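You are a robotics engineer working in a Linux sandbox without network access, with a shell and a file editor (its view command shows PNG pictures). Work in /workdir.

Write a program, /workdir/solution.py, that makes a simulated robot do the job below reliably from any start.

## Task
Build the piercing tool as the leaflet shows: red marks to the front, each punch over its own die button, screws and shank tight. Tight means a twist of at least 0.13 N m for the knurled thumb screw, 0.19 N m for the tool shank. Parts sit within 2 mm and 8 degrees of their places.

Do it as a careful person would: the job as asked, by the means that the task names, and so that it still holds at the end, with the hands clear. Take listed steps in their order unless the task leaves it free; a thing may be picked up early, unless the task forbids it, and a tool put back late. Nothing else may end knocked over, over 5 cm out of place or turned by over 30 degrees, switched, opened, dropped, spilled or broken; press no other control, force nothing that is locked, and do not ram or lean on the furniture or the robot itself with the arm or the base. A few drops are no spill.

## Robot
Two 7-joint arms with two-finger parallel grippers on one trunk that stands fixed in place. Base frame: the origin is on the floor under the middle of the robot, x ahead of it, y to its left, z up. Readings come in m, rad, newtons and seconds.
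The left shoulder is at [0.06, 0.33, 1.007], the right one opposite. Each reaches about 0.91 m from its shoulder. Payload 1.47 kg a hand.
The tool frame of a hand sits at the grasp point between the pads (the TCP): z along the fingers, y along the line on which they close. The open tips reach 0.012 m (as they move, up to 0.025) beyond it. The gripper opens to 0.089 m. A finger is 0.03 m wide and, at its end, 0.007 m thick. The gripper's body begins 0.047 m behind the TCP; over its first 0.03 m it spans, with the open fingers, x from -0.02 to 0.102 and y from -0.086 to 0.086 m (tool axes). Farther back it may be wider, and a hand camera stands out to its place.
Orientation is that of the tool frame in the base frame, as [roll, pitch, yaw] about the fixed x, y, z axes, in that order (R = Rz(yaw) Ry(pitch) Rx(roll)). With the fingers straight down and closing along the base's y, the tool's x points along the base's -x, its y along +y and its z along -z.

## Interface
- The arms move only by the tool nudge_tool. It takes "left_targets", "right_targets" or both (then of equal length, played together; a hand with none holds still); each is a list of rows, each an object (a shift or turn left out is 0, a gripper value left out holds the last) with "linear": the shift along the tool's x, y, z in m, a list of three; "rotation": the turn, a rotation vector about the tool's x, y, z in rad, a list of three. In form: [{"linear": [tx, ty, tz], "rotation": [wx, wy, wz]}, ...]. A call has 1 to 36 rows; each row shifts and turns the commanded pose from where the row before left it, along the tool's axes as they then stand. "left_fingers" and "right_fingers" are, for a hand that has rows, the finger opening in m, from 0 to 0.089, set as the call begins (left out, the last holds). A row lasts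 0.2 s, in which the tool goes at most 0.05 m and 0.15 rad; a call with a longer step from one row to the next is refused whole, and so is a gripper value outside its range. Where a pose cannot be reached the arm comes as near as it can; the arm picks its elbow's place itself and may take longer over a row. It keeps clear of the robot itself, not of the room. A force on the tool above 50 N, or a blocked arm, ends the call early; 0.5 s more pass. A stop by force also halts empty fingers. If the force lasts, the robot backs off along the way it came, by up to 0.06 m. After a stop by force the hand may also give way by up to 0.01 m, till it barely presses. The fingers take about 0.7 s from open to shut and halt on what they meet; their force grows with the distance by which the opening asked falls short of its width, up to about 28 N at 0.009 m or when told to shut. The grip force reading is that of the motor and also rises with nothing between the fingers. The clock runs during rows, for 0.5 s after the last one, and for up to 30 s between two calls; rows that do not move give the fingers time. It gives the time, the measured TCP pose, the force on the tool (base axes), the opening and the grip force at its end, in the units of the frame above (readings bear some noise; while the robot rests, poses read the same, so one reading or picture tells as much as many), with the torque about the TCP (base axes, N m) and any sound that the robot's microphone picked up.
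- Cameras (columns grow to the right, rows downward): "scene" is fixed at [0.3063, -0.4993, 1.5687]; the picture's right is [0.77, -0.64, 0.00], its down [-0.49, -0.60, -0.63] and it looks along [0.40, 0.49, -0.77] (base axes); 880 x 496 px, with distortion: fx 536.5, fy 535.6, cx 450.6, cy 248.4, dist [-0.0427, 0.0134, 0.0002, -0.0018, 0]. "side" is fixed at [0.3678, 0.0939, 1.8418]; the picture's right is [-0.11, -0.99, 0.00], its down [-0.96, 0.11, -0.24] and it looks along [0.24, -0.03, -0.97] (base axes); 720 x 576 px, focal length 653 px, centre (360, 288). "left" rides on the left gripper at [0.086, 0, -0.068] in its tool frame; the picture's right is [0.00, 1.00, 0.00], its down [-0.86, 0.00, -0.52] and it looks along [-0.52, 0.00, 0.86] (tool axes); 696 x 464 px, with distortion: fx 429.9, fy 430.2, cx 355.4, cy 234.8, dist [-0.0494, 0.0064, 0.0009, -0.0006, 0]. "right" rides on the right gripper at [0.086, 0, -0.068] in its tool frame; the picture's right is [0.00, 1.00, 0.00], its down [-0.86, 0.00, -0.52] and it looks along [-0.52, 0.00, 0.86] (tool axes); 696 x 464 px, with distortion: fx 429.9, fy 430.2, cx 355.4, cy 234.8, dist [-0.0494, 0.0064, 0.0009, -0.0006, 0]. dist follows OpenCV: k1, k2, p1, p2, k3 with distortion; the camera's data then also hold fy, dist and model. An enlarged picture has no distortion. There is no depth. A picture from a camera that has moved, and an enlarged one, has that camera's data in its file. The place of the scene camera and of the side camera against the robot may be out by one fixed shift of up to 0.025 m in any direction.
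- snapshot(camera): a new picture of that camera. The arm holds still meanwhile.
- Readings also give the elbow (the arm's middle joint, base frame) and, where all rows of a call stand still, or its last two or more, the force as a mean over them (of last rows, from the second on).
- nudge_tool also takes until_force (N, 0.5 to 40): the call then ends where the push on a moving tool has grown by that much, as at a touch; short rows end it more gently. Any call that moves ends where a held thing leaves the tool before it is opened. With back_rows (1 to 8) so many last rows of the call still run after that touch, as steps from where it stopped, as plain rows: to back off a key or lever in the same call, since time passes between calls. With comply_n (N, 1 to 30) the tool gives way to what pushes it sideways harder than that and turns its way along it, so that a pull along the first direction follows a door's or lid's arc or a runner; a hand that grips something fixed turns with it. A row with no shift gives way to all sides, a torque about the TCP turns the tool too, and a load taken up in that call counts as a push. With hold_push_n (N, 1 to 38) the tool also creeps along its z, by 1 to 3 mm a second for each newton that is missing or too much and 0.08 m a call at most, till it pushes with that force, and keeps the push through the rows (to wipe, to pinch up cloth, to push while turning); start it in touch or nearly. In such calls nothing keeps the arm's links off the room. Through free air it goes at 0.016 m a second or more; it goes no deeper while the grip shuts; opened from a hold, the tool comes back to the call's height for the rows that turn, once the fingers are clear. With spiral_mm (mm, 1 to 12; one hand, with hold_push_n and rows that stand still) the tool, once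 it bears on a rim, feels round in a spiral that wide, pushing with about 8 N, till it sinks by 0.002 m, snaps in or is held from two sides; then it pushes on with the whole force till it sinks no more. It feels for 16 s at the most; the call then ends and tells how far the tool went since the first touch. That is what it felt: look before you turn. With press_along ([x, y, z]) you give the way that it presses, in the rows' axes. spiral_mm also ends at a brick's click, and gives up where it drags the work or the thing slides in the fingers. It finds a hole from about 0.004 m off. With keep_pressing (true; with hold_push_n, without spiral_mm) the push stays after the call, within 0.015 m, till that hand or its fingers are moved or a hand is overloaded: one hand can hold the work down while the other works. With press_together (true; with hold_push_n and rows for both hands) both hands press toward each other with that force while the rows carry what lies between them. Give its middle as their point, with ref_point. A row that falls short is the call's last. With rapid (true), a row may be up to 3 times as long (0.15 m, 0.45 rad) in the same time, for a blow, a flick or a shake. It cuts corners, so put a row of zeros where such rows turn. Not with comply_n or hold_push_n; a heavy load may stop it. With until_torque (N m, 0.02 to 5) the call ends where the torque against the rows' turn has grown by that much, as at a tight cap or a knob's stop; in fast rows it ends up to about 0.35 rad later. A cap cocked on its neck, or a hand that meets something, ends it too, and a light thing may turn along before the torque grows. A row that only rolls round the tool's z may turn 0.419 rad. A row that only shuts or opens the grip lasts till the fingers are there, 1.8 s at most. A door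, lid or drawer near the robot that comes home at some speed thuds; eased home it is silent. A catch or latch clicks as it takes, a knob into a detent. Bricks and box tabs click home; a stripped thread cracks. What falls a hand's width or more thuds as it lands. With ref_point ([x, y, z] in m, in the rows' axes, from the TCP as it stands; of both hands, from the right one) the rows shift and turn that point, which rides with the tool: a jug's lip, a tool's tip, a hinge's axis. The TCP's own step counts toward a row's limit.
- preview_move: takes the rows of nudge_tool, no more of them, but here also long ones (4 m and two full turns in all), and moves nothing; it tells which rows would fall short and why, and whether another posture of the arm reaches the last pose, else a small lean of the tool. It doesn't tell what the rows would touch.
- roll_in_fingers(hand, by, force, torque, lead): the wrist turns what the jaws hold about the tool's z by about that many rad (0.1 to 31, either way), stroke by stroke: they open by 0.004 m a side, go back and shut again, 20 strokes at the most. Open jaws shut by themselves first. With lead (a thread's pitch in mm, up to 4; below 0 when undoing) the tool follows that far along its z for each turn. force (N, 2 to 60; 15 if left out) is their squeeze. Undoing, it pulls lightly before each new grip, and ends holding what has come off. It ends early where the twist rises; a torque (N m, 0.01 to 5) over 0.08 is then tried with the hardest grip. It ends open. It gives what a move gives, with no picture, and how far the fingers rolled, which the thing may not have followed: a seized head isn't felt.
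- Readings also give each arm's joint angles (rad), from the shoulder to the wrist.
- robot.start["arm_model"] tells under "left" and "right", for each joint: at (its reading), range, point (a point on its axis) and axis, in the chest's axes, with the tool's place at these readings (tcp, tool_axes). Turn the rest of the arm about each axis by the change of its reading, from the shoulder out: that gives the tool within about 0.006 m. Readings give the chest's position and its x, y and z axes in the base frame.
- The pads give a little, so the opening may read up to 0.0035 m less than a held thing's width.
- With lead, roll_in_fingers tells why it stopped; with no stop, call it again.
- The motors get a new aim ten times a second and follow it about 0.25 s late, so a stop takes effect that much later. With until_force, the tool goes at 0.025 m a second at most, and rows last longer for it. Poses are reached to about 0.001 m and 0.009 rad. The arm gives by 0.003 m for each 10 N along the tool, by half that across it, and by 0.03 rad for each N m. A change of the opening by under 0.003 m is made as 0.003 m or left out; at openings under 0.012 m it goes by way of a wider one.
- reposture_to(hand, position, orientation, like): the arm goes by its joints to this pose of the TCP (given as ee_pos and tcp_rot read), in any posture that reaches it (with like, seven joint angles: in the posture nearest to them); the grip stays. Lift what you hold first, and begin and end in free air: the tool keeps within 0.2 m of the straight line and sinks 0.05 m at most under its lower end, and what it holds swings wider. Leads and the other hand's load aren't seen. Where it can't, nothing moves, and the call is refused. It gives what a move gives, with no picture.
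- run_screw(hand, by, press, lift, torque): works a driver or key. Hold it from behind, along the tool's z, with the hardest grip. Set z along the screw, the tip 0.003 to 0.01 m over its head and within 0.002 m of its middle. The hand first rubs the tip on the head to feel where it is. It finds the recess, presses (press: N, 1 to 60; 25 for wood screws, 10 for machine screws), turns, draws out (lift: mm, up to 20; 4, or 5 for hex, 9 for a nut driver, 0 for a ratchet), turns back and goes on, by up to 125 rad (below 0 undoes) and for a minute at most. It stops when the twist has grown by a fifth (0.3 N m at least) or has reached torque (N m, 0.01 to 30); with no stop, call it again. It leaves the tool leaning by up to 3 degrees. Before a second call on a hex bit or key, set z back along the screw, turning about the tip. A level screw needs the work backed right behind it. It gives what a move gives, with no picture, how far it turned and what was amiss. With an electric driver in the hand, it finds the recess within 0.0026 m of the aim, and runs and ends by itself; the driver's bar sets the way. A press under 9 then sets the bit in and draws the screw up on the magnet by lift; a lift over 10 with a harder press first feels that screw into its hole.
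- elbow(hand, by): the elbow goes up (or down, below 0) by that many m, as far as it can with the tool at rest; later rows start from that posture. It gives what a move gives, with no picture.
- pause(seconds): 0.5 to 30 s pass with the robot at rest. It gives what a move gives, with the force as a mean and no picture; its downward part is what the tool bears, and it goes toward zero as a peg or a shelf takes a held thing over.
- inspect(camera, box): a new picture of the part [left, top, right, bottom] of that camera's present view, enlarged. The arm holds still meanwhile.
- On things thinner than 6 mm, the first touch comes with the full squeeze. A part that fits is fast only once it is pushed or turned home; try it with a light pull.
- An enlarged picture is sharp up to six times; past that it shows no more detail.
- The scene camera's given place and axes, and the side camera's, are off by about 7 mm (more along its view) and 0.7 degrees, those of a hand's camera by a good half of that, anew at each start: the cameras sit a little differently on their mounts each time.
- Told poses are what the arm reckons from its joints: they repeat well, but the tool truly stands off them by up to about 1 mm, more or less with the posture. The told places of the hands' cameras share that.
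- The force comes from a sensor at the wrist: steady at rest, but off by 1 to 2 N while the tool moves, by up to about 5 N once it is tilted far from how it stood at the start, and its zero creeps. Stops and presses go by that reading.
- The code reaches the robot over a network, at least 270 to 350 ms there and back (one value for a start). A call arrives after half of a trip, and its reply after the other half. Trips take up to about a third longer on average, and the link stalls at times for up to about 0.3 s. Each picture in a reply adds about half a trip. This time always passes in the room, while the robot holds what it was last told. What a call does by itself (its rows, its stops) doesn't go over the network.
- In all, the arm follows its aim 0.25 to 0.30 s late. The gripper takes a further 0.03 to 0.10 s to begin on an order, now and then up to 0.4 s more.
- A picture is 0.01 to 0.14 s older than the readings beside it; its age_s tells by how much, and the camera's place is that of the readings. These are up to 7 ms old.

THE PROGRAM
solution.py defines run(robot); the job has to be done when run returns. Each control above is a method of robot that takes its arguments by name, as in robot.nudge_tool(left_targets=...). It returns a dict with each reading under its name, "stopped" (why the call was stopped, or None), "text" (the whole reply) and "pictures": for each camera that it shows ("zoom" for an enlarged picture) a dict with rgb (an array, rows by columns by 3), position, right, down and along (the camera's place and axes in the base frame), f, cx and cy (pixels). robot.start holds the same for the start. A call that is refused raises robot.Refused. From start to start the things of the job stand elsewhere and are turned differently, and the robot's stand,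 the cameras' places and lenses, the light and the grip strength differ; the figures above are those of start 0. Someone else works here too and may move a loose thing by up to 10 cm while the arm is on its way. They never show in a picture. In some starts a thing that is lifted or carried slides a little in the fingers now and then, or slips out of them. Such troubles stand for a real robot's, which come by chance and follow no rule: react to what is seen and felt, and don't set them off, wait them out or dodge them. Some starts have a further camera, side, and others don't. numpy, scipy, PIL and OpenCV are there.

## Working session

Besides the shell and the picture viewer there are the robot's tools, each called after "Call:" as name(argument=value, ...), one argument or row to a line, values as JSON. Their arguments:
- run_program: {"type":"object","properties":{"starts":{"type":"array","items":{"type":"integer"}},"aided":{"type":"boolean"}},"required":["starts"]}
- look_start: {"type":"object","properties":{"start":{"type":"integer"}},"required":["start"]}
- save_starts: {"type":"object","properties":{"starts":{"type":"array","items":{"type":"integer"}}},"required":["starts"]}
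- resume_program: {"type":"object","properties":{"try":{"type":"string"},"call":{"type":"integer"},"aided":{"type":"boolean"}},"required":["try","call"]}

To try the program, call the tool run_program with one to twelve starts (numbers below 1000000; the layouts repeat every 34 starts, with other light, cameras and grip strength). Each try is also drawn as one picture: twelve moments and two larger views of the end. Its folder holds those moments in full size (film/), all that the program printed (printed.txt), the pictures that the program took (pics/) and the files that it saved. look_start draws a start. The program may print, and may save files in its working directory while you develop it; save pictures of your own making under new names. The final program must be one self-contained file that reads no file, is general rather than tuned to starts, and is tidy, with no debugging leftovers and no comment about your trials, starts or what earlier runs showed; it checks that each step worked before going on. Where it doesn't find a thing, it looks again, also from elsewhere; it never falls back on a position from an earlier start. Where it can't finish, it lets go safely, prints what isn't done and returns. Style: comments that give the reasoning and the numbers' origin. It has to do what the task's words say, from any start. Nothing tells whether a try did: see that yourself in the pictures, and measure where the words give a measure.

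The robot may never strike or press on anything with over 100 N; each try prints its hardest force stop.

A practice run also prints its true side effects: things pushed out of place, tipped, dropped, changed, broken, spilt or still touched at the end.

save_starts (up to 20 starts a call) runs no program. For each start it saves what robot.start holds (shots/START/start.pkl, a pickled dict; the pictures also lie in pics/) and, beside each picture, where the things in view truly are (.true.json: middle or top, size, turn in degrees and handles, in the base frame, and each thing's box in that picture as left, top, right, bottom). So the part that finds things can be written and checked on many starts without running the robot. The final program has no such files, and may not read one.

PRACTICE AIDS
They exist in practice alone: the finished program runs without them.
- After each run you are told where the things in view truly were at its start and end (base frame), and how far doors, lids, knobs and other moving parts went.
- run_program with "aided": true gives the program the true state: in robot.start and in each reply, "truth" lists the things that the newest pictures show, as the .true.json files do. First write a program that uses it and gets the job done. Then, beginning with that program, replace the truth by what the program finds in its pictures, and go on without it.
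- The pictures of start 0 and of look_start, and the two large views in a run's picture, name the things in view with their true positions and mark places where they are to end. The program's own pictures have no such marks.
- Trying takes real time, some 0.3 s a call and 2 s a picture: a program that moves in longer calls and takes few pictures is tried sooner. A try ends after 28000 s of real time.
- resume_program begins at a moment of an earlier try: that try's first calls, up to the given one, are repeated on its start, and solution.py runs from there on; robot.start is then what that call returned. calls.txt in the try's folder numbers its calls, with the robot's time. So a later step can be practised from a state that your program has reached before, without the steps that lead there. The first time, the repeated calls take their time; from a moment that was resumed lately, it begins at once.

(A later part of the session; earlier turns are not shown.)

```bash
cd /workdir; cat src/h_job.py
```

```text
# ---------------------------------------------------------------- the job
# Spots on the table (m, ahead and left of the base) from whose pictures each arm maps its side.
MAP_SPOTS = {'left': [(-0.07, 0.35), (0.11, 0.35), (0.13, 0.07), (-0.08, 0.07)],
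             'right': [(-0.07, -0.27), (0.11, -0.23), (0, -0.05)]}


def centred(in_hand, shape):
    """A part's pose in the hand once the pads have closed: between them, and upright to their line."""
    up, middle = in_hand[:3, 2], carry(in_hand, shape.middle)
    in_hand = turned_about(in_hand, middle, np.cross(up, unit(up * [1, 0, 1])))
    return shifted(in_hand, -EY * in_hand[1, 3])


class Job:
    def __init__(self, robot):
        self.robot, self.scene = robot, Scene()
        self.arms = self.right, self.left = Arm(robot, 'right'), Arm(robot, 'left')
        # arm: the one at work. held: the part that it holds, and in_hand: that part's pose in its tool frame.
        self.arm, self.held, self.in_hand = self.right, None, None
        # How much has gone wrong with the present part.
        self.troubles = 0
        # Whether any plate has had to be pushed.
        self.pushed = False

    # ---- getting about

    def other(self, arm):
        return self.right if arm is self.left else self.left

    def hand_and_load(self, *gaps, slide=0.0):
        points = [hand_points(*gaps)]
        if self.held:
            points += [carry(self.in_hand, self.held.shape.skin - EZ * share * slide) for share in (0, 1)]
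        return np.vstack(points)

    def travel(self, arm, goal, fingers=None):
        """Take a hand, and what it holds, over everything to a safe height above goal."""
        other, parking = self.other(arm), goal is arm.park
        if not other.parked and not parking:
            self.travel(other, other.park)
        # There is room under a load for it to slide down in the fingers.
        points = self.hand_and_load(arm.gap, fingers or arm.gap, slide=SLIDE)
        skyline, self.arm = self.scene.skyline(self.held), arm
        rise = max(0, skyline.rise(goal, points, 12) + 12 * MM)
        goal = shifted(goal, EZ * rise)
        arm.tidy()
        path = arm.route(goal, skyline, points, rise)
        if path is None:
            # Sort the arm's posture out where there is room to swing, and set out from there.
            note('no route', arm.joints, fs(goal))
            roomy = pose([0.55, 0.22 * arm.side, 1.02], arm.aim[:3, :3])
            if not arm.parked:
                arm.follow(arm.route(roomy, skyline, points) or arm.path_over(roomy, skyline, points))
            with suppress(self.robot.Refused):
                arm.straighten()
            path = arm.route(goal, skyline, points, rise)
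            if path is None:
                raise Trouble(f'the {arm.name} hand has no way to get there')
        arm.parked = False
        # A small error in the aim's turn grows with the way, so a second move may be needed.
        if not arm.follow(path, fingers=fingers) and apart(arm.tool, goal)[0] > (20 if parking else 2) * MM:
            arm.move(goal)
        if arm.stopped or apart(arm.tool, goal)[0] > (20 if parking else 4) * MM:
            raise Trouble(f'the {arm.name} hand did not get where it should ({arm.stopped})')
        arm.parked = parking

    def withdraw(self, arm, clear_of):
        """Draw an empty hand up along its pads, that far, and on till it is above everything."""
        clear = shifted(arm.aim, rising(arm.tool) * clear_of)
        high = shifted(clear, EZ * max(0, self.scene.skyline().rise(clear, hand_points(OPEN), 12) + 5 * MM))
        arm.follow(arm.path(arm.aim, clear, 0.5) + arm.path(clear, high) + [high])

    def view_from(self, arm, target, distance, swing=0, lean=31):
        """Point an empty hand's camera at target, or as near to it as the fence and the reach allow."""
        target = np.minimum(target, [np.inf, arm.fence - BULGE - 5 * MM, np.inf])
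        for lean in range(lean, 80, 3):
            goal = arm.viewpoint(target, distance, swing * DEG, lean * DEG)
            if arm.spare_reach(goal) > 20 * MM:
                break
        self.travel(arm, goal, OPEN)

    # ---- taking stock

    def overlook(self, arm, spot):
        target = np.r_[spot, self.scene.table]
        self.view_from(arm, target, 0.38, -arm.bearing(target) / DEG, 38 if spot[0] > 0.75 else 31)
        return arm.look()

    def survey(self):
        """Map the table with both hand cameras, and find out on the way just how these are mounted."""
        scene, views, bases = self.scene, [], []
        for arm in self.arms:
            arm.straighten()
        # The base comes first, for it tells where the table lies.
        if not any(scene.find_base([shift_to_pads(self.overlook(self.right, (0.7, y)))])
                   for y in (0.03, 0.17, -0.11, 0.1, -0.25)):
            raise Trouble('the base was not found')
        for arm in self.arms:
            arm.fence = scene.base.frame[1, 3] + FENCE
            wide = [shift_to_pads(self.overlook(arm, scene.base.frame[:2, 3] + spot)) for spot in MAP_SPOTS[arm.name]]
            close = []
            for x, y, swing, lean in ((60, 0, 35, 31), (0, 25, 0, 55), (-60, 0, -30, 31), (0, -35, 0, 12)):
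                target = carry(scene.base.frame, np.array([x * arm.side, y, 0]) * MM)
                self.view_from(arm, target, 0.27, swing * arm.side, lean)
                close.append(arm.look())
            arm.trim(wide + close)
            scene.base.frame = calibrate(close + wide[-1:], scene.base.frame)
            views += wide
            bases.append(scene.base.frame)
        scene.base.frame = changed(bases[0], difference(*bases) / 2)
        for arm, base in zip(self.arms, bases):
            arm.offsets['base'] = inverse(scene.base.frame) @ base
        scene.table = scene.base.frame[2, 3] - BASE_HEIGHT * MM
        scene.find_plates(views)
        scene.find_rack(views)
        scene.rack.seat = scene.rack.frame
        scene.find_tray(views)
        scene.find_fixtures(views)

    def map_plates(self):
        """Map the left side anew: a pushed plate may have dragged the rack along, and that other plates."""
        views = [self.overlook(self.left, self.scene.base.frame[:2, 3] + spot) for spot in MAP_SPOTS['left']]
        self.scene.find_plates(views)
        self.scene.find_rack(views)
        note('mapped', ds(self.scene.rack.seat, self.scene.rack.frame), *[fs(part.frame) for part in self.scene.parts if part.is_plate and not part.seated], view=views[1], shape=RACK, frame=self.scene.rack.frame)

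    def nearer_arm(self, spot):
        return min(self.arms, key=lambda arm: np.linalg.norm(spot[:2] - arm.shoulder[:2]) - 0.04 * (arm is self.arm))

    def find(self, part):
        """Look for a part: first where it was last known to be, then farther and farther from there."""
        scene, best = self.scene, Match(0.4, None)
        last = (scene.base if part.frame is None else part).middle[:2]
        spots = scene.base.frame[:2, 3] + (MAP_SPOTS['left'] + MAP_SPOTS['right'] + [(-0.12, 0.42), (-0.12, -0.42)])
        for count, spot in enumerate([last] + sorted(spots, key=lambda spot: np.linalg.norm(spot - last))):
            for suspect in self.scan(part, spot):
                with suppress(Trouble):
                    best = max(best, self.make_sure(part, suspect), key=lambda match: match.score)
                if best.score > 0.65:
                    break
            # The longer the search, the less is asked of a find.
            if best.frame is not None and best.score > 0.55 - 0.02 * count:
                break
        if best.frame is None:
            part.frame = None
            raise Trouble('it was not found')
        frame = best.frame if part.is_plate else scene.settled(part, best.frame)
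        note('found', round(best.score, 2), fs(frame))
        part.on_tray = part.on_tray and part.frame is not None and apart(frame, part.frame)[0] < 4 * MM
        part.fallen |= tilt_of(frame) > 30 * DEG
        part.frame = frame

    def scan(self, part, spot):
        """Look down on a spot, and enlarge what may be the part. Returns the two likeliest poses at the most."""
        scene, arm, closer = self.scene, self.nearer_arm(spot), []
        self.view_from(arm, np.r_[spot, scene.table], 0.33)
        view = arm.look()
        note('wide', spot, view=view)
        if part.on_tray:
            scene.find_tray([view])
        for suspect in islice(scene.suspects(view, part), 6):
            zoom = arm.look(carry(suspect, part.shape.hull), 25 * MM)
            closer.append(scene.identify([zoom], part, suspect))
            note('suspect', round(closer[-1][0], 2), fs(closer[-1][1]), view=zoom, shape=part.shape, frame=closer[-1][1], hidden=scene.screens(part))
            if closer[-1].score > 0.78:
                break
        return [frame for score, frame in sorted(closer, key=lambda match: -match.score)[:2] if score > 0.42]

    def make_sure(self, part, suspect):
        """Look at a suspect closely from three places, to tell which way up and round it lies."""
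        middle, views = carry(suspect, part.shape.middle), []
        arm = self.nearer_arm(middle)
        for aside, lean in ((-0.06, 31), (0.06, 31), (0, 55)):
            self.view_from(arm, middle + aside * EY, 0.25 if part.is_plate else 0.2, 0, lean)
            views.append(arm.look(carry(suspect, part.shape.hull), 18 * MM))
        match = self.scene.identify(views, part, suspect)
        if 0.2 < match.score < 0.72 and not part.is_plate:
            match = max(match, self.scene.identify_leaning(views, part, match.frame), key=lambda found: found.score)
        for view in views: note('sure', round(match.score, 2), fs(match.frame), view=view, shape=part.shape, frame=match.frame, hidden=self.scene.screens(part))
        # A button scores about 0.1 more than the shiny pins, and so do the empty seats that look like it.
        return match._replace(score=match.score - 0.12 * bool(part.shape.lines))

    # ---- taking a part

    def rise_over(self, part, tool, gap):
        """How far a hand must rise from that pose to be well clear of the part."""
        top = carry(part.frame, part.shape.hull)[:, 2].max()
        return max(top - carry(tool, hand_points(gap))[:, 2].min(), 0) + 12 * MM

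    def sight(self, part, arm, slack):
        """Measure a part that should be where it was last seen, to within slack."""
        hidden = self.scene.screens(part)
        view = arm.look(carry(part.frame, part.shape.hull), 12 * MM)
        doubt = (3 * MM,) * 3 + (2 * DEG,) * 3 if part.is_plate else (
            3 * MM, 3 * MM, 0.7 * MM, 0.3 * DEG, 0.3 * DEG, 2 * DEG)
        doubt = spread_about(part.frame, part.shape.middle, doubt)
        frame = fit([view], part.shape, part.frame, SEARCH[2:] + (0.2,), doubt, hidden).frame
        score = likeness([view], part.shape, frame, hidden, 0.1)
        note('seen', ds(part.frame, frame), round(score, 2), view=view, shape=part.shape, frame=frame, hidden=hidden)
        # A part in plain view scores 0.7 to 0.9. After a search it is known to be there, however it is lit.
        if score < (0.25 if self.troubles else 0.45) or apart(part.frame, frame)[0] > slack:
            raise Trouble('it is not where it was')
        part.frame = frame

    def reach_for(self, part, arm, tool, gap):
        """Bring the open hand to that pose in the part's frame, with two looks on the way down."""
        self.travel(arm, part.frame @ tool, OPEN)
        self.sight(part, arm, 8 * MM)
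        goal = part.frame @ tool
        rise = rising(goal) * self.rise_over(part, goal, gap)
        arm.set_fingers(gap)
        arm.move(shifted(goal, rise), 0.6)
        self.sight(part, arm, 5 * MM)
        goal = part.frame @ tool
        near = shifted(goal, 0.8 * rise)
        if arm.follow([near] + arm.path(near, goal) + [goal], until_force=8) and apart(arm.tool, goal)[0] > 3 * MM:
            raise Trouble('something is in the way of the fingers')
        note('down', ds(goal, arm.tool), arm.force, arm.stopped and arm.stopped[:20])

    def grasp(self, part, plan):
        """Close the fingers on a part. Returns its pose in the tool's frame."""
        arm, askew = plan.arm, isinstance(plan, Fetch)
        # What lies is taken with the tips right down on the ground, which the plan clears by about 1 mm.
        sink = part.frame[2, :3] * 1.2 * MM * (tilt_of(part.frame) > 30 * DEG)
        arm.tried.append(part.frame @ plan.tool)
        self.reach_for(part, arm, shifted(plan.tool, -sink), plan.width + 2 * ROOM)
        in_hand = inverse(arm.tool) @ part.frame
        arm.set_fingers(0)
        note('shut', arm.force, arm.gap)
        if not (3 * MM < arm.gap < plan.width + 6 * MM if askew else abs(arm.gap - plan.width) < 2.5 * MM):
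            part.ghosts += [part.middle] * (arm.gap < 3 * MM)
            raise Trouble('the fingers did not close on it as they should')
        return in_hand if askew else centred(in_hand, part.shape)

    def take(self, part, plan):
        self.in_hand = self.grasp(part, plan)
        plan.arm.load, self.held, part.on_tray = plan.arm.gap, part, False
        if plan.arm.lift(25 * MM, until_force=25):
            raise Trouble('it is caught on something')

    def let_go(self, arm, frame, gap):
        """Open the fingers to that gap, leaving the part at frame, and draw the hand up."""
        part = self.held
        arm.load, self.held, part.frame = None, None, frame
        # Openings under 12 mm would go by way of a wider one.
        arm.set_fingers(max(gap, 13 * MM))
        self.withdraw(arm, self.rise_over(part, arm.tool, gap))

    def measure_held(self, arm, view):
        """Find the held part in a picture. It may have slid down between the pads, or swung about them."""
        part, hidden = self.held, self.scene.screens(self.held)
        was = view.tool @ self.in_hand
        pinch = carry(view.tool, EZ * (tip_reach(arm.gap) - 4 * MM))
        doubt = spread_in(self.in_hand, (1 * MM, 0.5 * MM, 1 * MM, 0.3 * DEG, 2 * DEG, 0.5 * DEG))

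        def merit(found):
            """A change has to show plainly, all the more if it is not straight down."""
            shift = carry(found.frame, part.shape.middle) - carry(was, part.shape.middle)
            changed_ = np.linalg.norm(shift) > 1.7 * MM or apart(was, found.frame)[1] > 3 * DEG
            return found.support - 0.07 * changed_ - min(40 * np.hypot(*shift[:2]), 0.1)
        starts = [(slide, 0, SEARCH[4:]) for slide in np.arange(0, SLIDE + 3 * MM, 3 * MM)]
        starts += product((0, 6 * MM, 12 * MM), np.array([0, -7, 7, -15, 15]) * DEG, [SEARCH[1:]])
        starts = [(shifted(turned_about(was, pinch, swing * view.tool[:3, 1]), -EZ * slide), blurs)
                  for slide, swing, blurs in starts]
        if part.is_plate and arm.gap < 15 * MM:
            # Held by its stud, the punch holder may also roll between the pads.
            doubt[5, 5] += (2 * DEG) ** 2
            starts += [(was @ at_mm(yaw=yaw * DEG), SEARCH[1:]) for yaw in (-4, 4, -8, 8, -13, 13)]
< truncated lines 271-350 >
...goal, other.park)):
                eye = (goal @ other.mount)[:3, 3]
                goals.append((np.any([solid.hides(eye, points, 2 * MM) for solid in hidden], 0).sum(), goal))
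        if not goals:
            return
        other.move(min(goals, key=lambda pair: pair[0])[1])
        view = other.look(carry(part.frame, part.shape.hull), 15 * MM)
        other.move(other.park)
        top = carry(part.frame, 2 * part.shape.middle)
        doubt = spread_about(self.in_hand, 2 * part.shape.middle, (2 * MM,) * 3 + (0.2 * DEG, 4 * DEG, 0.2 * DEG))
        found = max((fit([view], part.shape, turned_about(part.frame, top, swing * DEG * arm.tool[:3, 1]),
                         SEARCH[2:] + (0.2,), doubt, hidden) for swing in range(-15, 16, 3)), key=lambda found: found.support)
        note('across', ds(part.frame, found.frame), round(found.support, 2), round(found.surplus), view=view, shape=part.shape, frame=found.frame, hidden=hidden)
        if found.surplus > 12:
            # The arms disagree about places, so only the swing is taken over.
            swing = turn_vector(found.frame[:3, :3] @ part.frame[:3, :3].T) @ arm.tool[:3, 1]
            part.frame = turned_about(part.frame, top, swing * arm.tool[:3, 1])
            self.in_hand = inverse(arm.tool) @ part.frame

    def line_up(self, part, plan, doubtful=False):
        """Measure the held part and its guide in one picture; returns where its place then is."""
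        arm, (goal, guide, entry, _) = plan.arm, plan.place
        mouth = carry(shifted(goal, EZ * entry), part.shape.hull * [1, 1, 0])
        view = arm.look(np.vstack([carry(arm.tool @ self.in_hand, part.shape.hull), mouth]),
                        (50 if part.is_plate else 22) * MM)
        self.measure_held(arm, view)
        if doubtful and not (part.is_plate or part.shape.lines):
            self.look_across(arm)
        if np.any(apart(self.in_hand, inverse(plan.tool)) > (4 * MM, 5 * DEG)):
            raise Trouble('it has moved in the fingers')
        # What this picture does not tell is left as the arm has seen it before.
        doubt = (1 * MM, 1 * MM, 0.5 * MM, 1e-4, 1e-4, 0.3 * DEG)
        found = fit_around(view, guide.shape, guide.frame @ arm.offsets.setdefault(guide.name, pose()),
                           doubt, self.scene.solids(guide))
        if found.support > 0.4:
            arm.offsets[guide.name] = inverse(guide.frame) @ found.frame
        note('guide', ds(guide.frame, found.frame), round(found.support, 2), view=view, shape=guide.shape, frame=found.frame, hidden=self.scene.solids(guide))
        return guide.frame @ arm.offsets[guide.name] @ inverse(guide.frame) @ goal

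    def insert(self, part, plan):
        arm, entry, relief = plan.arm, plan.place.entry, self.scene.relief(part)

        def height():
            return (arm.tool @ self.in_hand)[2, 3] - goal[2, 3]

        def miss():
            return np.hypot(*(carry(arm.tool @ self.in_hand, part.leading) - carry(goal, part.leading))[:, :2].T).max()

        def hover():
            arm.settle(shifted(goal, EZ * (entry + 3 * MM)) @ inverse(self.in_hand), carry(self.in_hand, part.leading),
                       0.3 * MM, lambda aside: relief.rise(aside, self.hand_and_load(arm.gap), 2) < 0)

        def lower():
            """Slowly where it may meet something: at the mouth and at the bottom. Returns how far it swerved."""
            end, heights, above = plan.drop if plan.drop > 0.5 * MM else -2 * MM, [height()], arm.tool
            while heights[-1] > end:
                slow = heights[-1] > entry - 3 * MM or heights[-1] < end + 6 * MM
                heights.append(max(end, heights[-1] - (1.3 if slow else 4) * MM))
            arm.follow([shifted(arm.aim, EZ * (h - heights[0])) for h in heights[1:] + [end]], until_force=12)
            note('went to', ds(goal, arm.tool @ self.in_hand), arm.force, arm.stopped and arm.stopped[:20])
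            return np.hypot(*(arm.tool - above)[:2, 3])
        self.travel(arm, shifted(plan.place.frame, EZ * entry) @ inverse(self.in_hand))
        goal = self.line_up(part, plan)
        arm.move(shifted(goal, EZ * (entry + 10 * MM)) @ inverse(self.in_hand), 0.6)
        hover()
        # The chamfers catch within about 1 mm. If two tries fail, try in a ring round the spot,
        # every other time in a wider one; a profile that has fallen is tried a little turned, too.
        offsets = [at_mm(yaw=yaw * DEG) for yaw in (8, -8) if part.fallen and part.turns < ROUND]
        radius, step = (2.5, 30) if self.troubles % 2 else (1.3, 60)
        offsets += [at_mm(yaw=yaw * DEG) @ at_mm(side * radius, yaw=-yaw * DEG)
                    for yaw in range(0, 180, step) for side in (1, -1)]
        for attempt, offset in enumerate([pose(), pose()] + offsets):
            # Each miss may have shifted it in the fingers, so each try is measured anew.
            goal = self.line_up(part, plan, attempt > 0 or self.troubles > 0) @ offset
            note('miss', ds(goal, arm.tool @ self.in_hand))
            if miss() > 0.45 * MM or not entry + MM < height() < entry + 6 * MM:
                hover()
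            if miss() > 1.2 * MM:
                continue
            # A chamfer that has caught pushes the hand toward the hole, so it goes on from where that stops it.
            for _ in range(3):
                if lower() < 0.7 * MM or not arm.stopped or height() < plan.drop + 2 * MM:
                    break
            if height() < max(plan.drop + 2 * MM, entry - 8 * MM):
                break
            arm.lift(entry + 4 * MM - height())
        else:
            raise Trouble('it does not go in')
        stuck = height() > plan.drop + 2.5 * MM
        self.let_go(arm, goal @ inverse(offset), arm.load + 2 * RELEASE)
        if stuck:
            raise Trouble('it has not gone right down')

    def locate(self, part, arm, heights=(0,)):
        """Where a picture shows a part that should be at its frame, or at one of these heights above it."""
        hidden = self.scene.screens(part)
        view = arm.look(carry(part.frame, part.shape.hull), 15 * MM + max(heights) / 3)
        doubt = (0.7 * MM, 0.7 * MM, 2 * MM, 0.3 * DEG, 0.3 * DEG, DEG)
        fits = [fit([view], part.shape, shifted(part.frame, EZ * height), SEARCH[3:] + (0.2,), doubt, hidden)
                for height in heights]
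        if fits[0].support < 0.55:
            fits[0] = fit_around(view, part.shape, part.frame, doubt, hidden)
        # A picture from above tells heights poorly, so another than the expected one has to show plainly.
        frame = turned_to_lines(view, part.shape, max(fits, key=lambda found: found.support + 0.1 * (found is fits[0])).frame)
        score = likeness([view], part.shape, frame, hidden, 0.1)
        note('placed', ds(part.frame, frame), round(score, 2), [round(f.support, 2) for f in fits[:5]], view=view, shape=part.shape, frame=frame, hidden=hidden)
        if score < 0.4 or np.hypot(*(frame - part.frame)[:2, 3]) > 3 * MM:
            raise Trouble('it is not seen in its seat')
        return frame

    def check_seated(self, part, arm):
        if self.locate(part, arm, np.arange(0, part.entry, 4 * MM))[2, 3] > part.frame[2, 3] + 2.5 * MM:
            raise Trouble('it has not gone right down')

    def square_up(self, part):
        """Feel that a button is right down, and turn it back under the fingertips if it spun as it dropped.

        Its flat leaves it about 10 degrees of play each way, which is more than the job allows.
        """
        arm, tool = Planner(self.arms, self.scene, part).touch()
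        down = False
        for _ in range(7):
            self.travel(arm, part.frame @ tool, 25 * MM)
            seen = self.locate(part, arm)
            error = wrap(yaw_of(seen) - yaw_of(part.frame))
            if down and abs(error) < 3.5 * DEG:
                return
            middle = pose([*seen[:2, 3], part.frame[2, 3]], part.frame[:3, :3])
            arm.move(middle @ at_mm(z=14) @ tool, fingers=0)
            # The last 4 mm press with about 4 N. The button follows two thirds of the turn.
            arm.follow([middle @ at_mm(z=z) @ tool for z in (10, 6, 3, 0, -2, -4, -4)]
                       + [middle @ at_mm(z=-4, yaw=-share * error) @ tool for share in (0.4, 0.8, 1.2, 1.5, 1.5)])
            down = abs((arm.tool @ inverse(tool) - middle)[2, 3]) < 2 * MM
            note('pressed', error / DEG, ds(middle, arm.tool @ inverse(tool)), arm.force)
            arm.lift(20 * MM)
        raise Trouble('it does not sit square in its seat')

    def tighten(self, part):
        """Run a threaded part down in strokes, till the wrist feels more than the twist asked for."""
        seat = shifted(self.scene.seat_of(part).frame, -EZ * part.thread)
        stroke = Planner(self.arms, self.scene, part).stroke(seat)
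        arm, gap, firm = stroke.arm, stroke.width + 2 * ROOM, 0
        note('strokes', stroke.cost, arm.name, stroke.angle / DEG, np.arcsin(stroke.tool[2, 0]) / DEG, stroke.tool[:3, 3] * 1e3)
        part.frame = pose(part.frame[:3, 3], seat[:3, :3])
        self.reach_for(part, arm, stroke.tool, gap)

        def swing(start, end, pace=1.0):
            """Poses between two angles, clockwise from the start of a stroke."""
            angles = start + (end - start) * np.r_[eased(abs(end - start) / 0.145 / pace), 1]
            return [pose(part.frame[:3, 3], turn(-angle * EZ) @ seat[:3, :3]) @ stroke.tool for angle in angles]
        # The threads are about five turns long.
        for count in range(int(9 * 2 * np.pi / stroke.angle)):
            arm.set_fingers(0)
            if abs(arm.gap - stroke.width) > 2.5 * MM:
                raise Trouble('the fingers did not close on it as they should')
            if firm == 3:
                # A stop by torque swings the hand back, so the last stroke has none, and lets go while it turns.
                arm.follow(swing(0, 0.85 * LAST_STROKE, 0.6))
                note('last stroke', arm.force, arm.torque)
                arm.follow(swing(0.85 * LAST_STROKE, LAST_STROKE, 0.3), fingers=gap)
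                return self.withdraw(arm, self.rise_over(part, arm.tool, gap))
            stop = arm.follow(swing(0, stroke.angle), until_torque=1.08 * part.twist)
            angle = np.pi / 2 - wrap(yaw_of(arm.tool @ inverse(seat @ stroke.tool)) + np.pi / 2)
            # The pull that ends on letting go shows where the axis truly is: the arm gives 0.15 mm for each newton.
            pull = arm.force
            arm.set_fingers(gap)
            note('stroke %d turned %.0f' % (count, angle / DEG), pull - arm.force, part.frame[:3, 3] * 1e3, stop and stop[:50])
            part.frame = shifted(part.frame, (pull - arm.force) * [0.07 * MM, 0.07 * MM, 0])
            arm.follow(swing(angle, 0))
            if stop or count % 3 == 2:
                with suppress(Trouble):
                    part.frame[2, 3] = max(self.locate(part, arm)[2, 3], seat[2, 3])
                arm.follow(swing(0, 0))
            # It is tight if it is right down and three strokes have met the twist. Not every
            # stroke does then, for the pads slip over the knurl at little more than that.
            firm += 'torque' in (stop or '') and part.frame[2, 3] < seat[2, 3] + 2.5 * MM
        raise Trouble('it does not get tight')

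    # ---- the whole

    def plan(self, part, regrip=False):
        held = self.held and Grip(inverse(self.in_hand), self.arm.load, np.zeros(ROUND))
        return Planner(self.arms, self.scene, part, held).next_move(regrip)

    def advance(self, part):
        """Make the next move with a part."""
        if not part.seated:
            # A grip that has failed twice is changed.
            plan = self.plan(part, regrip=self.troubles % 3 == 2)
            note(part.name, desc(plan, part))
            if isinstance(plan, Push):
                return self.push(part, plan)
            if not self.held:
                self.take(part, plan)
            if plan.place.guide is None:
                return self.set_down(part, plan)
            self.insert(part, plan)
            if plan.place.guide.name != part.guide:
                return
            if not part.shape.lines:
                self.check_seated(part, plan.arm)
            # Each arm has its own small error, so the place that both go by is the one by design.
            part.frame, part.seated = plan.place.frame, True
        if part.shape.lines:
            self.square_up(part)
        if part.twist:
            self.tighten(part)
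        part.done = True

    def take_stock(self, part):
        """After trouble: see whether the part is still in the hand, and else where it is."""
        arm = self.arm
        if self.held:
            part.frame, arm.load = arm.tool @ self.in_hand, None
            arm.set_fingers(0)
            if arm.gap > 5 * MM:
                arm.load = arm.gap
                return
            self.held = None
        if not arm.parked:
            arm.set_fingers(max(arm.gap + 2 * RELEASE, 13 * MM))
            self.withdraw(arm, 30 * MM)
        self.find(part)
        part.seated = self.scene.is_seated(part)
        if part.seated:
            seat = self.scene.seat_of(part).frame
            part.frame = shifted(seat, EZ * np.clip(part.frame[2, 3] - seat[2, 3], -part.thread, 0))

    def fit_part(self, part):
        self.troubles, unsure = 0, part.frame is None
        for arm in self.arms:
            arm.tried = []
        for _ in range(16):
            try:
                if unsure:
                    self.take_stock(part)
                unsure = False
                self.advance(part)
            except (Trouble, self.robot.Refused) as trouble:
                print(f'{part.name}: {trouble}')
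                note('TROUBLE', part.name, trouble)
                self.troubles, unsure = self.troubles + 1, True
            if part.done or self.troubles > 7:
                break
        return part.done

    def stand_clear(self):
        """Put down what is still held and take the hands away."""
        if self.held:
            with suppress(Trouble, self.robot.Refused):
                plan = self.plan(self.held, regrip=True)
                (self.insert if plan.place.guide else self.set_down)(self.held, plan)
        with suppress(Trouble, self.robot.Refused):
            self.travel(self.arm, self.arm.park)


def run(robot):
    job = Job(robot)
    try:
        job.survey()
        # Each step rests on those before it, so the first that fails ends the work.
        if all(job.fit_part(part) for part in job.scene.parts) and job.pushed:
            job.put_rack_back()
    except (Trouble, robot.Refused) as trouble:
        print(f'Stopped: {trouble}')
    job.stand_clear()
    undone = [part.name for part in job.scene.parts if not part.done]
    print('Not done: ' + ', '.join(undone) if undone else 'The piercing tool is built.')
```

```bash
cd /workdir; sed -n 268,352p src/h_job.py
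```

```text
            # Held by its stud, the punch holder may also roll between the pads.
            doubt[5, 5] += (2 * DEG) ** 2
            starts += [(was @ at_mm(yaw=yaw * DEG), SEARCH[1:]) for yaw in (-4, 4, -8, 8, -13, 13)]
        found = max((fit([view], part.shape, start, blurs + (0.2,), doubt, hidden) for start, blurs in starts), key=merit)
        note('held', ds(was, found.frame), round(found.support, 2), view=view, shape=part.shape, frame=found.frame, hidden=hidden)
        if found.support < 0.3:
            raise Trouble('it cannot be made out between the fingers')
        part.frame, self.in_hand = found.frame, inverse(view.tool) @ found.frame

    # ---- moving it to a better place

    def set_down(self, part, plan):
        arm, place = plan.arm, plan.place.frame
        self.travel(arm, place @ inverse(self.in_hand))
        if not isinstance(plan, Fetch):
            with suppress(Trouble):
                self.measure_held(arm, arm.look(carry(arm.tool @ self.in_hand, part.shape.hull), 25 * MM))
        goal = place @ inverse(self.in_hand)
        arm.move(shifted(goal, EZ * 30 * MM), 0.6)
        end = plan.drop if plan.drop > 0.5 * MM else -5 * MM
        heights = [*np.arange(26, 8, -4) * MM, *np.arange(8 * MM, end, -MM), end, end]
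        arm.follow([shifted(goal, EZ * height) for height in heights], until_force=10)
        rest = arm.tool @ self.in_hand
        note('set down', ds(place, rest), arm.force, arm.stopped and arm.stopped[:20])
        self.let_go(arm, shifted(rest, EZ * (place[2, 3] - rest[2, 3])), plan.width + 2 * ROOM)
        if rest[2, 3] > place[2, 3] + plan.drop + 4 * MM:
            raise Trouble('it came to rest on something')
        if part.fallen:
            self.find(part)

    def push(self, part, plan):
        arm = plan.arm
        self.reach_for(part, arm, plan.tool, 0)
        path = [shifted(arm.aim, shift) for shift in plan.way[1:]]
        arm.follow(path + path[-1:], until_force=25)
        note('pushed', arm.force, arm.stopped)
        part.frame, self.pushed = plan.end, True
        # Back off before rising, so that the tips do not lift its edge.
        arm.move(shifted(arm.aim, 3 * MM * unit(plan.way[-2] - plan.way[-1])), until_force=10)
        self.withdraw(arm, 30 * MM)
        self.map_plates()
        self.find(part)

    def put_rack_back(self):
        """Slide the empty rack back by one of its rails, if it is more than halfway to being out of place."""
        rack = self.scene.rack
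        for self.troubles in range(1, 5):
            self.map_plates()
            if np.all(apart(rack.frame, rack.seat) < (25 * MM, 15 * DEG)):
                return
            with suppress(Trouble, self.robot.Refused):
                planner = Planner(self.arms, self.scene, rack)
                plan = planner.carry(planner.holding(rack.frame)[0], Place(rack.seat, None, 0, 0),
                                     *planner.holding(rack.seat))
                note('rack', desc(plan, rack))
                if np.isfinite(plan.cost):
                    self.slide(rack, plan)
        raise Trouble('the rack is not back in its place')

    def slide(self, part, plan):
        arm, gap = plan.arm, plan.width + 2 * ROOM
        try:
            self.grasp(part, plan)
            way = plan.place.frame @ inverse(on_floor(part.frame, plan.place.frame[2, 3]))
            arm.move(way @ arm.aim, 0.3, until_force=15)
            note('slid', arm.force, arm.stopped)
        finally:
            arm.set_fingers(gap)
            self.withdraw(arm, 30 * MM)

    # ---- putting it in

    def look_across(self, arm):
        """Measure a long part's swing with the other hand's camera, as the hand that holds it sees it end on."""
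        part, other = self.held, self.other(arm)
        hidden = self.scene.screens(part) + [solid.moved(arm.tool) for solid in finger_solids(arm.gap) + HAND_BODY]
        points, goals = carry(part.frame, part.shape.skin), []
        # Of two places, the one is taken from which the pillars and the fingers hide less of it.
        for bearing in np.array([120, 145]) * DEG * other.side:
            spot = np.minimum(part.middle + 0.38 * turn(bearing * EZ)[:, 0], [np.inf, other.fence - 0.27, np.inf])
            way = part.middle - spot
            goal = pose([*spot[:2], 1.0], leaning(0.7 * np.arctan2(way[1], way[0]), 70 * DEG))
            if other.rehearse(other.path(other.aim, goal) + [goal] + other.path(goal, other.park)):
                eye = (goal @ other.mount)[:3, 3]
                goals.append((np.any([solid.hides(eye, points, 2 * MM) for solid in hidden], 0).sum(), goal))
```

```bash
cd /workdir; cat src/g_plans.py
```

```text
# ---------------------------------------------------------------- planning
# On each side, the fingers come down past a part with this much room, and let go by that much.
ROOM, RELEASE = 4 * MM, 2.5 * MM
# The cost of a hand that clears its surroundings sideways by no more than so many mm.
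TIGHTNESS = {7: 0, 4: 0.5, 2: 2, 1: 6}
# A part is set down on the way if that saves more than this.
DETOUR = 6
# How far a part may slide down in the fingers and still be held.
SLIDE = 20 * MM
# The turn that finishes a threaded part; no stroke is shorter.
LAST_STROKE = 45 * DEG
# For pushing: the shut hand, its fingertips, and the axes that it may have.
SHUT_HAND = hand_points(0)
FINGERTIPS = np.vstack([solid.surface(3 * MM) for solid in finger_solids(0)[:6]])
POKING = leaning(AZIMUTHS[::3, None], np.array([-35, -20, 0, 20, 35, 45, 53]) * DEG).reshape(-1, 3, 3)
# For getting at a fallen part: any axes, with the line on which the fingers close aslant if need be.
ATTITUDES = np.array([turn(heading * DEG * EZ) @ turn(slant * DEG * EX) @ leaning(0., lean * DEG) for heading, slant, lean
                      in product(range(0, 360, 12), (0, -11, 11, -22, 22), (-30, -15, 0, 10, 20, 30, 40, 50, 58))])

# tool: the hand's pose in the part's frame. drop: how far above the place the hand has to stop.
Carry = namedtuple('Carry', 'cost arm tool width place drop')
# The same, by a grip that is only good for laying the part down again.
Fetch = namedtuple('Fetch', Carry._fields)
# way: the hand's shifts, step by step. end: where that should leave the part.
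Push = namedtuple('Push', 'cost arm tool way end')
Stroke = namedtuple('Stroke', 'cost arm tool width angle')


def cheapest(plans):
    return min((plan for plan in plans if np.isfinite(plan.cost)), key=lambda plan: plan.cost, default=None)


def strain(arm, tools, rise=0.1):
    """The cost of tool poses for an arm's last joint, for its reach there and that much higher, and for the fence."""
    spare = np.minimum(arm.spare_reach(tools), arm.spare_reach(shifted(tools, EZ * rise)))
    twist, room = np.abs(arm.twist(tools)), arm.fence_room(tools)
    cost = (np.maximum(35 * MM - np.array([spare, room]), 0) ** 2).sum(0) / (14 * MM) ** 2 + (twist / (100 * DEG)) ** 4
    # What has been tried in vain is better done another way.
    for tried in arm.tried:
        cost = cost + 5 * ((np.linalg.norm(tools[..., :3, 3] - tried[:3, 3], axis=-1) < 15 * MM)
                           & (np.abs(tools[..., :3, :3] - tried[:3, :3]).max((-2, -1)) < 0.3))
    return np.where((spare > 4 * MM) & (room > 0) & (twist < 158 * DEG) & (tools[..., 2, 2] < -0.4), cost, np.inf)


def rising(tools):
    """The way up, for each unit of height, that keeps the pads in their own planes and so clear of what they span."""
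    across = tools[..., :3, 1]
    return (EZ - across[..., 2:] * across) / (1 - across[..., 2:] ** 2)


def crowding(relief, tools, points, allowed=0.0):
    """The cost of tool poses for want of room, and how far they must stay above their places."""
    costs, rises = np.full(len(tools), np.inf), np.zeros(len(tools))
    # A few of the points are enough to rule out most poses.
    left = np.flatnonzero(relief.rise(tools, points[::11], 1) <= allowed)
    for clearance, tightness in TIGHTNESS.items():
        rise = np.maximum(relief.rise(tools[left], points, clearance) + 0.9 * MM, 0)
        cost = np.where(rise <= allowed, tightness + rise / (6 * MM), np.inf)
        better = cost < costs[left]
        costs[left[better]], rises[left[better]] = cost[better], rise[better]
        left = left[costs[left] > tightness]
    return costs, rises


class Planner:
    """Ways to move one part, with all else as it stands.

    Costs come as arrays by arm, azimuth and grip. held: the grip that a hand has on it now.
    """

    def __init__(self, arms, scene, part, held=None):
        self.arms, self.scene, self.part, self.relief = arms, scene, part, scene.relief(part)
        self.held, self.upright = held, tilt_of(part.frame) < 30 * DEG
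        tools, widths, costs = zip(*part.grips + part.side_grips * (not self.upright) + [held] * bool(held))
        self.tools = pose(axes=turn(np.outer(AZIMUTHS, EZ)))[:, None] @ np.array(tools)
        self.widths, self.costs = np.array(widths), np.transpose(costs)
        # Turning a part that fits several ways round is stepping through the azimuths. A punch
        # is kept the way round that it came, as long as that is known.
        price = 4 if part.shape in PUNCHES.values() and not part.fallen else 0.2
        self.steps = {step: price * (step > 0) for step in range(0, ROUND, ROUND // part.turns)}

    def holding(self, frame, room=ROOM, drop=0.0, rise=None, every=1):
        """For the part at that pose: the costs of every so many grips, and how far it must stay above."""
        tools, suited = frame @ self.tools, np.isfinite(self.costs) & (np.arange(len(self.widths)) % every == 0)
        costs, rises = np.full((2,) + suited.shape, np.inf), np.zeros(suited.shape)
        # Unless told otherwise, it has to be lifted over the pillars.
        rise = rise or self.scene.base.frame[2, 3] + (PILLAR_HEIGHT + 12) * MM + SLIDE - frame[2, 3]
        costs[:, suited] = [strain(arm, tools[suited], rise) for arm in self.arms]
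        for width in np.unique(self.widths[np.isfinite(costs).any((0, 1))]):
            chosen = np.isfinite(costs).any(0) & (self.widths == width)
            crowded, rises[chosen] = crowding(self.relief, tools[chosen], hand_points(width, width + 2 * room), drop)
            costs[:, chosen] += crowded
        return costs, rises

    def any_turn(self, putting):
        return np.min([np.roll(putting, -step, 1) + price for step, price in self.steps.items()], 0)

    def carry(self, taking, place, putting, rises):
        """The best single grip, given the costs at both ends."""
        plans = []
        for step, price in self.steps.items():
            total = self.costs + taking + np.roll(putting, -step, 1) + price
            arm, row, column = np.unravel_index(total.argmin(), total.shape)
            turned = place._replace(frame=place.frame @ at_mm(yaw=AZIMUTHS[step]))
            plans.append(Carry(total.min(), self.arms[arm], self.tools[row, column], self.widths[column],
                               turned, rises[(row + step) % ROUND, column]))
        return min(plans, key=lambda plan: plan.cost)

    def next_move(self, regrip=False):
        """The plan for the part's next move. regrip: the grip that it is held by will not do for the seat."""
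        seat = self.scene.seat_of(self.part)
        seating, rises = self.holding(seat.frame, RELEASE, seat.drop)
        if self.held:
            taking = np.full(seating.shape, np.inf)
            taking[[bool(arm.load) for arm in self.arms], 0, -1] = 0
            seating[..., -1] += np.inf if regrip else 0
        else:
            taking = self.holding(self.part.frame)[0]
        plans = [self.carry(taking, seat, seating + (0 if self.is_read(self.part.frame) else np.inf), rises)]
        # No detour can do better than the cheapest grips at both ends.
        if plans[0].cost < min((self.costs + seating).min() + taking.min(), seating.min() + 3) + DETOUR:
            return plans[0]
        places = list(self.resting_places())
        stops = [self.holding(place.frame, ROOM, place.drop) for place in places]
        # What is still to come after each stop, by way of two more stops at the most.
        rest = [DETOUR + np.where(rises > 0, np.inf, self.costs + costs + self.any_turn(seating)).min()
                if self.is_read(place.frame) else np.inf for place, (costs, rises) in zip(places, stops)]
        for _ in range(2):
            onward = np.min([self.any_turn(costs) + cost for (costs, _), cost in zip(stops, rest)], 0)
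            rest = [min(cost, DETOUR + np.where(rises > 0, np.inf, self.costs + costs + onward).min())
                    for (costs, rises), cost in zip(stops, rest)]
        plans += [self.carry(taking, place, costs + min(cost, 100 if self.held else np.inf), rises)
                  for place, (costs, rises), cost in zip(places, stops, rest)]
        # A plate is pushed first, and a small part fetched into the open, if it is hard to take where it is.
        at_once = 2 * (self.costs + taking).min() if cheapest(plans) else np.inf
        if not self.held and at_once > 2.5 * DETOUR:
            plans = ([push for push in self.first_pushes() if push.cost < at_once] or plans if self.part.is_plate
                     else plans + list(self.fetches(places, np.array(rest))))
        if cheapest(plans) is None:
            raise Trouble('no hand can get at it')
        return cheapest(plans)

    def is_read(self, frame):
        """Only a button's top shows well how it is turned, so it is stood up and looked at before it is put in."""
        return not self.part.shape.lines or tilt_of(frame) < 30 * DEG

    def resting_places(self):
        """Places to leave the part for a new grip: upright, and if need be on its side or as it lies."""
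        part, postures = self.part, []
        # Turning a button over puts a corner of the pads under it; being squat, it bears a short drop.
        drop = 7 * MM * bool(part.shape.lines and not self.upright)
        if part.stands:
            yield from self.free_spots(pose(), np.arange(0, 360 / part.turns, 15 if part.is_plate else 30), drop)
        else:
            yield self.scene.tray_place(part)
        if not part.is_plate:
            postures = [] if self.upright else [part.grounded(part.frame[:3, :3])]
            if abs(part.frame[2, 2]) > 0.3 and (postures or self.held):
                postures += [part.posture(part.lies, roll) for roll in (90, 270)[:1 + bool(part.shape.lines)]]
        for posture in postures:
            yield from self.free_spots(posture, range(0, 360, 30), 4 * MM + drop)

    def free_spots(self, posture, yaws, drop):
        """Free, level places near the robot, on the table or for a plate on rails: a few for each yaw."""
        scene, part = self.scene, self.part
        supports = [scene.rack, scene.things['stand']] * part.is_plate
        support = Relief([solid for thing in supports for solid in thing.solids], scene.table)
        others = scene.relief(part, *supports)
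        points = np.unique(carry(posture, part.shape.skin) * [1, 1, 0], axis=0)
        # A part that can roll is left well inside the table's edge.
        front, left = scene.base.frame[:2, 3] + [(10 if part.is_plate else 65) * MM - FRONT_EDGE, FENCE - 30 * MM]
        spots = np.array(list(product(np.arange(front, front + 0.2, 0.01), np.arange(left - 0.9, left, 0.01), [0])))
        for yaw in np.multiply(yaws, DEG):
            places = pose(spots, turn(yaw * EZ))
            corners = spots[:, None] + carry(at_mm(yaw=yaw) @ posture, part.shape.hull)
            places = places[(corners[..., 0].min(1) > front) & (corners[..., 1].max(1) < left)]
            places = places[others.rise(places, points, 12 if part.is_plate else 35) < scene.table + MM]
            # It lies firmly if each of its outer quarters is borne at the same height.
            places[:, 2, 3] = support.rise(places, points, 4)
            for signs in product((-1, 1), repeat=2):
                quarter = (points[:, :2] * signs > 0.3 * points[:, :2].max(0)).all(1)
                places = places[support.rise(places, points[quarter], 0) > -MM] if part.is_plate else places
            # The nearest ones for the left arm, for both, and for the right.
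            for y in (0.35, 0.2, 0.05, -0.25):
                if len(places):
                    place = places[np.linalg.norm(places[:, :2, 3] - [0.2, y], axis=1).argmin()]
                    places = places[np.linalg.norm(places[:, :3, 3] - place[:3, 3], axis=1) > 0.05]
                    yield Place(place @ posture, None, 0.0, drop)

    def pinches(self):
        """The best few ways to get hold of a small part at all: anywhere along it, askew or by its ends."""
        part, axis = self.part, self.part.frame[:3, 2]
        skin = carry(part.frame, np.vstack([solid.surface(4 * MM) for solid in part.shape.solids]))
        axes = ATTITUDES[np.isfinite([strain(arm, pose(part.middle, ATTITUDES)) for arm in self.arms]).any(0)]
        ups = rising(axes)
        # The part as each hand has it, at the end of its way down and before.
        passing = np.hstack([(skin - part.middle - height * ups[:, None]) @ axes for height in (0, 7 * MM, 16 * MM)])
        # Askew, the pads have to turn it before they hold it.
        skew = np.arcsin(np.abs(axes[:, :, 1] @ axis))
        awkward = 3 * np.sin(2 * skew) ** 2 + skew + 6 * axes[:, 2, 1] ** 2 + 0.5 * (axes[:, 2, 0] < 0)
        found = []
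        # A point of its axis is to lie within the pads, by a margin from their ends and from their sides.
        for along, margin, aside in product(np.array([-4, 0, 4] if part.shape.lines else [-19, -10, 0, 10, 19]) * MM,
                                            np.array([1.7, 2.6, 4, 6.5]) * MM, (-1, -0.5, 0, 0.5, 1)):
            point = along * axis @ axes
            x, z = point[:, 0] - aside * (15 * MM - margin), point[:, 2] + margin
            within = (np.abs(passing[..., 0] - x[:, None]) < 18 * MM) & (passing[..., 2] < z[:, None] + 3 * MM)
            low, high = (pick(passing[..., 1], axis=1, where=within, initial=limit)
                         for pick, limit in ((np.min, 1), (np.max, -1)))
            widths = np.clip(np.ceil((high - low) / (2 * MM) - 1.2) * 2 * MM, 6 * MM, 0.1)
            places = np.stack([x, (low + high) / 2, z - tip_reach(widths)], 1)
            off_balance = abs(along - (skin.mean(0) - part.middle) @ axis)
            found.append((pose(part.middle + (axes @ places[..., None])[..., 0], axes), widths,
                          awkward + 8 * MM / margin + (off_balance / (18 * MM)) ** 2))
        tools, widths, costs = map(np.concatenate, zip(*found))
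        costs = costs + np.array([strain(arm, tools) for arm in self.arms]) + np.where(widths < 0.075, 0, np.inf)
        for width in np.unique(widths[np.isfinite(costs).any(0)]):
            # The fingers reach farther as they close on a part that turns between them.
            points = hand_points(width + 2 * ROOM, width, min(width, 2 * part.shape.solids[0].half[0]))
            for height in (0, 25 * MM):
                chosen = np.isfinite(costs).any(0) & (widths == width)
                at = shifted(tools[chosen], height * rising(tools[chosen]))
                costs[:, chosen] += crowding(self.relief, at, points)[0] / (1 + 3 * (height > 0))
        best = np.column_stack(np.unravel_index(costs.argsort(None)[:30], costs.shape))
        return [(costs[arm, index], self.arms[arm], inverse(part.frame) @ tools[index], widths[index])
                for arm, index in best if np.isfinite(costs[arm, index])]

    def fetches(self, places, rest):
        """Ways to bring a small part to one of these places, from each of which so much is still to do."""
        frames = np.array([place.frame for place in places])
        # Such a grip is too unsure to stand it up by; it is laid down as it lies, or else on its side.
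        turning = np.where(frames[:, 2, :3] @ self.part.frame[2, :3] > 0.99, 0, np.where(abs(frames[:, 2, 2]) < 0.3, 5, np.inf))
        rest = rest + np.where([place.guide is None for place in places], turning, np.inf)
        for cost, arm, tool, width in self.pinches():
            crowded, rises = crowding(self.relief, frames @ tool, hand_points(width + 2 * ROOM), 4 * MM)
            costs = cost + strain(arm, frames @ tool) + crowded + rest
            yield Fetch(costs.min(), arm, tool, width, places[costs.argmin()], rises[costs.argmin()])

    def pokes(self, frame, point, ahead):
        """The few best ways to stand the shut fingertips just outside a plate's side, at that point of its top edge."""
        tips = FINGERTIPS @ np.swapaxes(POKING, 1, 2)
        tools = []
        for height in (self.scene.table + 3 * MM, point[2] - 4.5 * MM):
            rise = height - tips[..., 2].min(1)
            lead = np.where(tips[..., 2] + rise[:, None] < point[2] + 2 * MM, tips @ ahead, -np.inf).argmax(1)
            place = point - 5 * MM * ahead - tips[np.arange(len(tips)), lead]
            tools.append(pose(np.c_[place[:, :2], rise], POKING))
        tools = np.concatenate(tools)
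        # A low, upright finger pushes best.
        costs = (np.array([strain(arm, tools) for arm in self.arms]) + 3 + 2 * tools[:, 2, 2]
                 + 2 * (np.arange(len(tools)) >= len(POKING)) + (tools[:, 2, 0] < 0))
        chosen = np.isfinite(costs).any(0)
        around = Relief([solid.moved(frame) for solid in self.part.shape.solids], 0.0)
        costs[:, chosen] += np.maximum(*[crowding(relief, tools[chosen], SHUT_HAND)[0] for relief in (self.relief, around)])
        best = np.column_stack(np.unravel_index(costs.argsort(None)[:4], costs.shape))
        return [(costs[arm, tool], self.arms[arm], tools[tool]) for arm, tool in best if np.isfinite(costs[arm, tool])]

    def pushes(self, frame):
        """Ways to slide a plate from that pose, with the shut fingertips against one of its sides.

        Friction under it resists turning as if it acted at about 0.7 of the way to the
        corners. So a push at a point of the plate moves it along an arc.
        """
        body, table = self.part.shape.solids[0], self.scene.table
        points, floor = body.surface(6 * MM), on_floor(frame, table)
        sunk = max(self.relief.rise(frame, points, 0), 0)
        limits = self.scene.base.frame[:2, 3] + [-0.17, FENCE - 60 * MM]
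        for heading, share in product(np.arange(4) * 90 * DEG, (-0.75, -0.4, 0, 0.4, 0.75)):
            ahead, aside = turn(heading * EZ)[:, :2].T
            contact = (share * aside - ahead + 2 * EZ) * body.half
            pokes = self.pokes(frame, carry(frame, contact), floor[:3, :3] @ ahead)
            for force in [ahead + slant * aside for slant in (-0.25, 0, 0.25) if pokes]:
                spin = np.cross(contact, force)[2] / (0.7 * np.hypot(*body.half[:2])) ** 2
                scale = 10 * MM / np.linalg.norm(force + spin * np.cross(EZ, contact))
                step, frames = floor @ pose(scale * force, turn(scale * spin * EZ)) @ inverse(floor), [frame]
                while len(frames) < 14 and abs(len(frames) * scale * spin) < 70 * DEG:
                    moved = step @ frames[-1]
                    # A leaning plate rides up on what it leans on; any higher step stops it.
                    rise = self.relief.rise(moved, points, 1) - sunk
                    if rise > 4.5 * MM or moved[0, 3] < limits[0] or moved[1, 3] > max(limits[1], frame[1, 3]):
                        break
                    frames.append(shifted(moved, EZ * max(rise, 0)))
                way = np.array([carry(moved, contact) - carry(frame, contact) for moved in frames]) * [1, 1, 0]
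                way[1:] += 5 * MM * floor[:3, :3] @ ahead
                costs = []
                for cost, arm, tool in pokes:
                    hands = pose(tool[:3, 3] + way, tool[:3, :3])
                    costs.append(cost + np.maximum.accumulate(
                        strain(arm, hands) + crowding(self.relief, hands, SHUT_HAND)[0]))
                for count in range(2, len(frames), 2):
                    cost, (_, arm, tool) = min(zip(np.array(costs)[:, count], pokes), key=lambda pair: pair[0])
                    # Pushed off what it leans on, it falls flat.
                    flat = on_floor(frames[count], table)
                    end = flat if self.relief.rise(flat, points, 0) < MM else frames[count]
                    # Riding up on the rack may drag that along.
                    cost = DETOUR + cost / 2 + 0.2 * count + (frames[count] - frame)[2, 3] / (2 * MM)
                    if np.isfinite(cost):
                        yield Push(cost, arm, inverse(frame) @ tool, way[:count + 1], end)

    def first_pushes(self):
        """Pushes that leave the plate where it can be taken, at once or after two more at the most."""
        grips = self.tools[np.isfinite(self.costs)][::5]

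        def promise(chain):
            tools = chain[2] @ grips
            return chain[0] - 100 * max(np.minimum(arm.spare_reach(tools), arm.fence_room(tools)).max()
                                        for arm in self.arms)
        # A chain is its cost, its first push and the pose that it ends at; of those that end alike, one is kept.
        chains, seen = [(0, None, self.part.frame)], set()
        for _ in range(3):
            longer = sorted(((cost + push.cost, first or push, push.end) for cost, first, frame in chains
                             for push in self.pushes(frame)), key=lambda chain: -chain[0])
            cells = {tuple(np.rint([*chain[2][:2, 3] / (15 * MM), yaw_of(chain[2]) / (10 * DEG)])): chain
                     for chain in longer}
            chains = [chain for cell, chain in cells.items() if cell not in seen]
            seen.update(cells)
            plans = [first._replace(cost=DETOUR + cost + 2 * (self.costs + self.holding(frame, every=5)[0]).min())
                     for cost, first, frame in chains]
            if cheapest(plans):
                break
            chains = sorted(chains, key=promise)[:20]
        return plans

    def touch(self):
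        """The arm, and its pose in the part's frame, that stand the shut fingertips' edge on the part's top."""
        axes = leaning(AZIMUTHS[3:16, None], np.arange(20, 55, 5) * DEG)
        tools = pose(2 * self.part.shape.middle * EZ - axes @ [-15.5 * MM, 0, tip_reach(0) + 0.5 * MM], axes)
        poses = shifted(self.part.frame @ tools, EZ * 3 * MM).reshape(-1, 4, 4)
        # A hand that is there already is preferred. It needs room to turn a step either way.
        costs = [strain(arm, poses) + 3 * arm.parked + np.linalg.norm((poses - arm.aim)[:, :3, :3], axis=(1, 2))
                 for arm in self.arms] + crowding(self.relief, poses, SHUT_HAND)[0]
        costs = ndimage.maximum_filter1d(costs.reshape((2,) + axes.shape[:2]), 3, axis=1)
        arm, row, column = np.unravel_index(costs.argmin(), costs.shape)
        if np.isinf(costs.min()):
            raise Trouble('no hand has room to press it')
        return self.arms[arm], tools[row, column]

    def stroke(self, seat):
        """The best way to turn a threaded part clockwise, right down to its seat."""
        steps = np.arange(ROUND // 2 + 1)
        costs = 0.5 * self.costs + self.holding(seat, rise=35 * MM)[0]
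        # A stroke is as good as the worst of its poses, and short ones cost time.
        total = np.maximum.accumulate([np.roll(costs, step, 1) for step in steps])[1:]
        total += 12 / AZIMUTHS[steps[1:], None, None, None]
        total[AZIMUTHS[steps[1:]] < LAST_STROKE] = np.inf
        step, arm, row, column = np.unravel_index(total.argmin(), total.shape)
        if np.isinf(total.min()):
            raise Trouble('no hand has room to turn it')
        return Stroke(total.min(), self.arms[arm], self.tools[row, column], self.widths[column], AZIMUTHS[step + 1])
```

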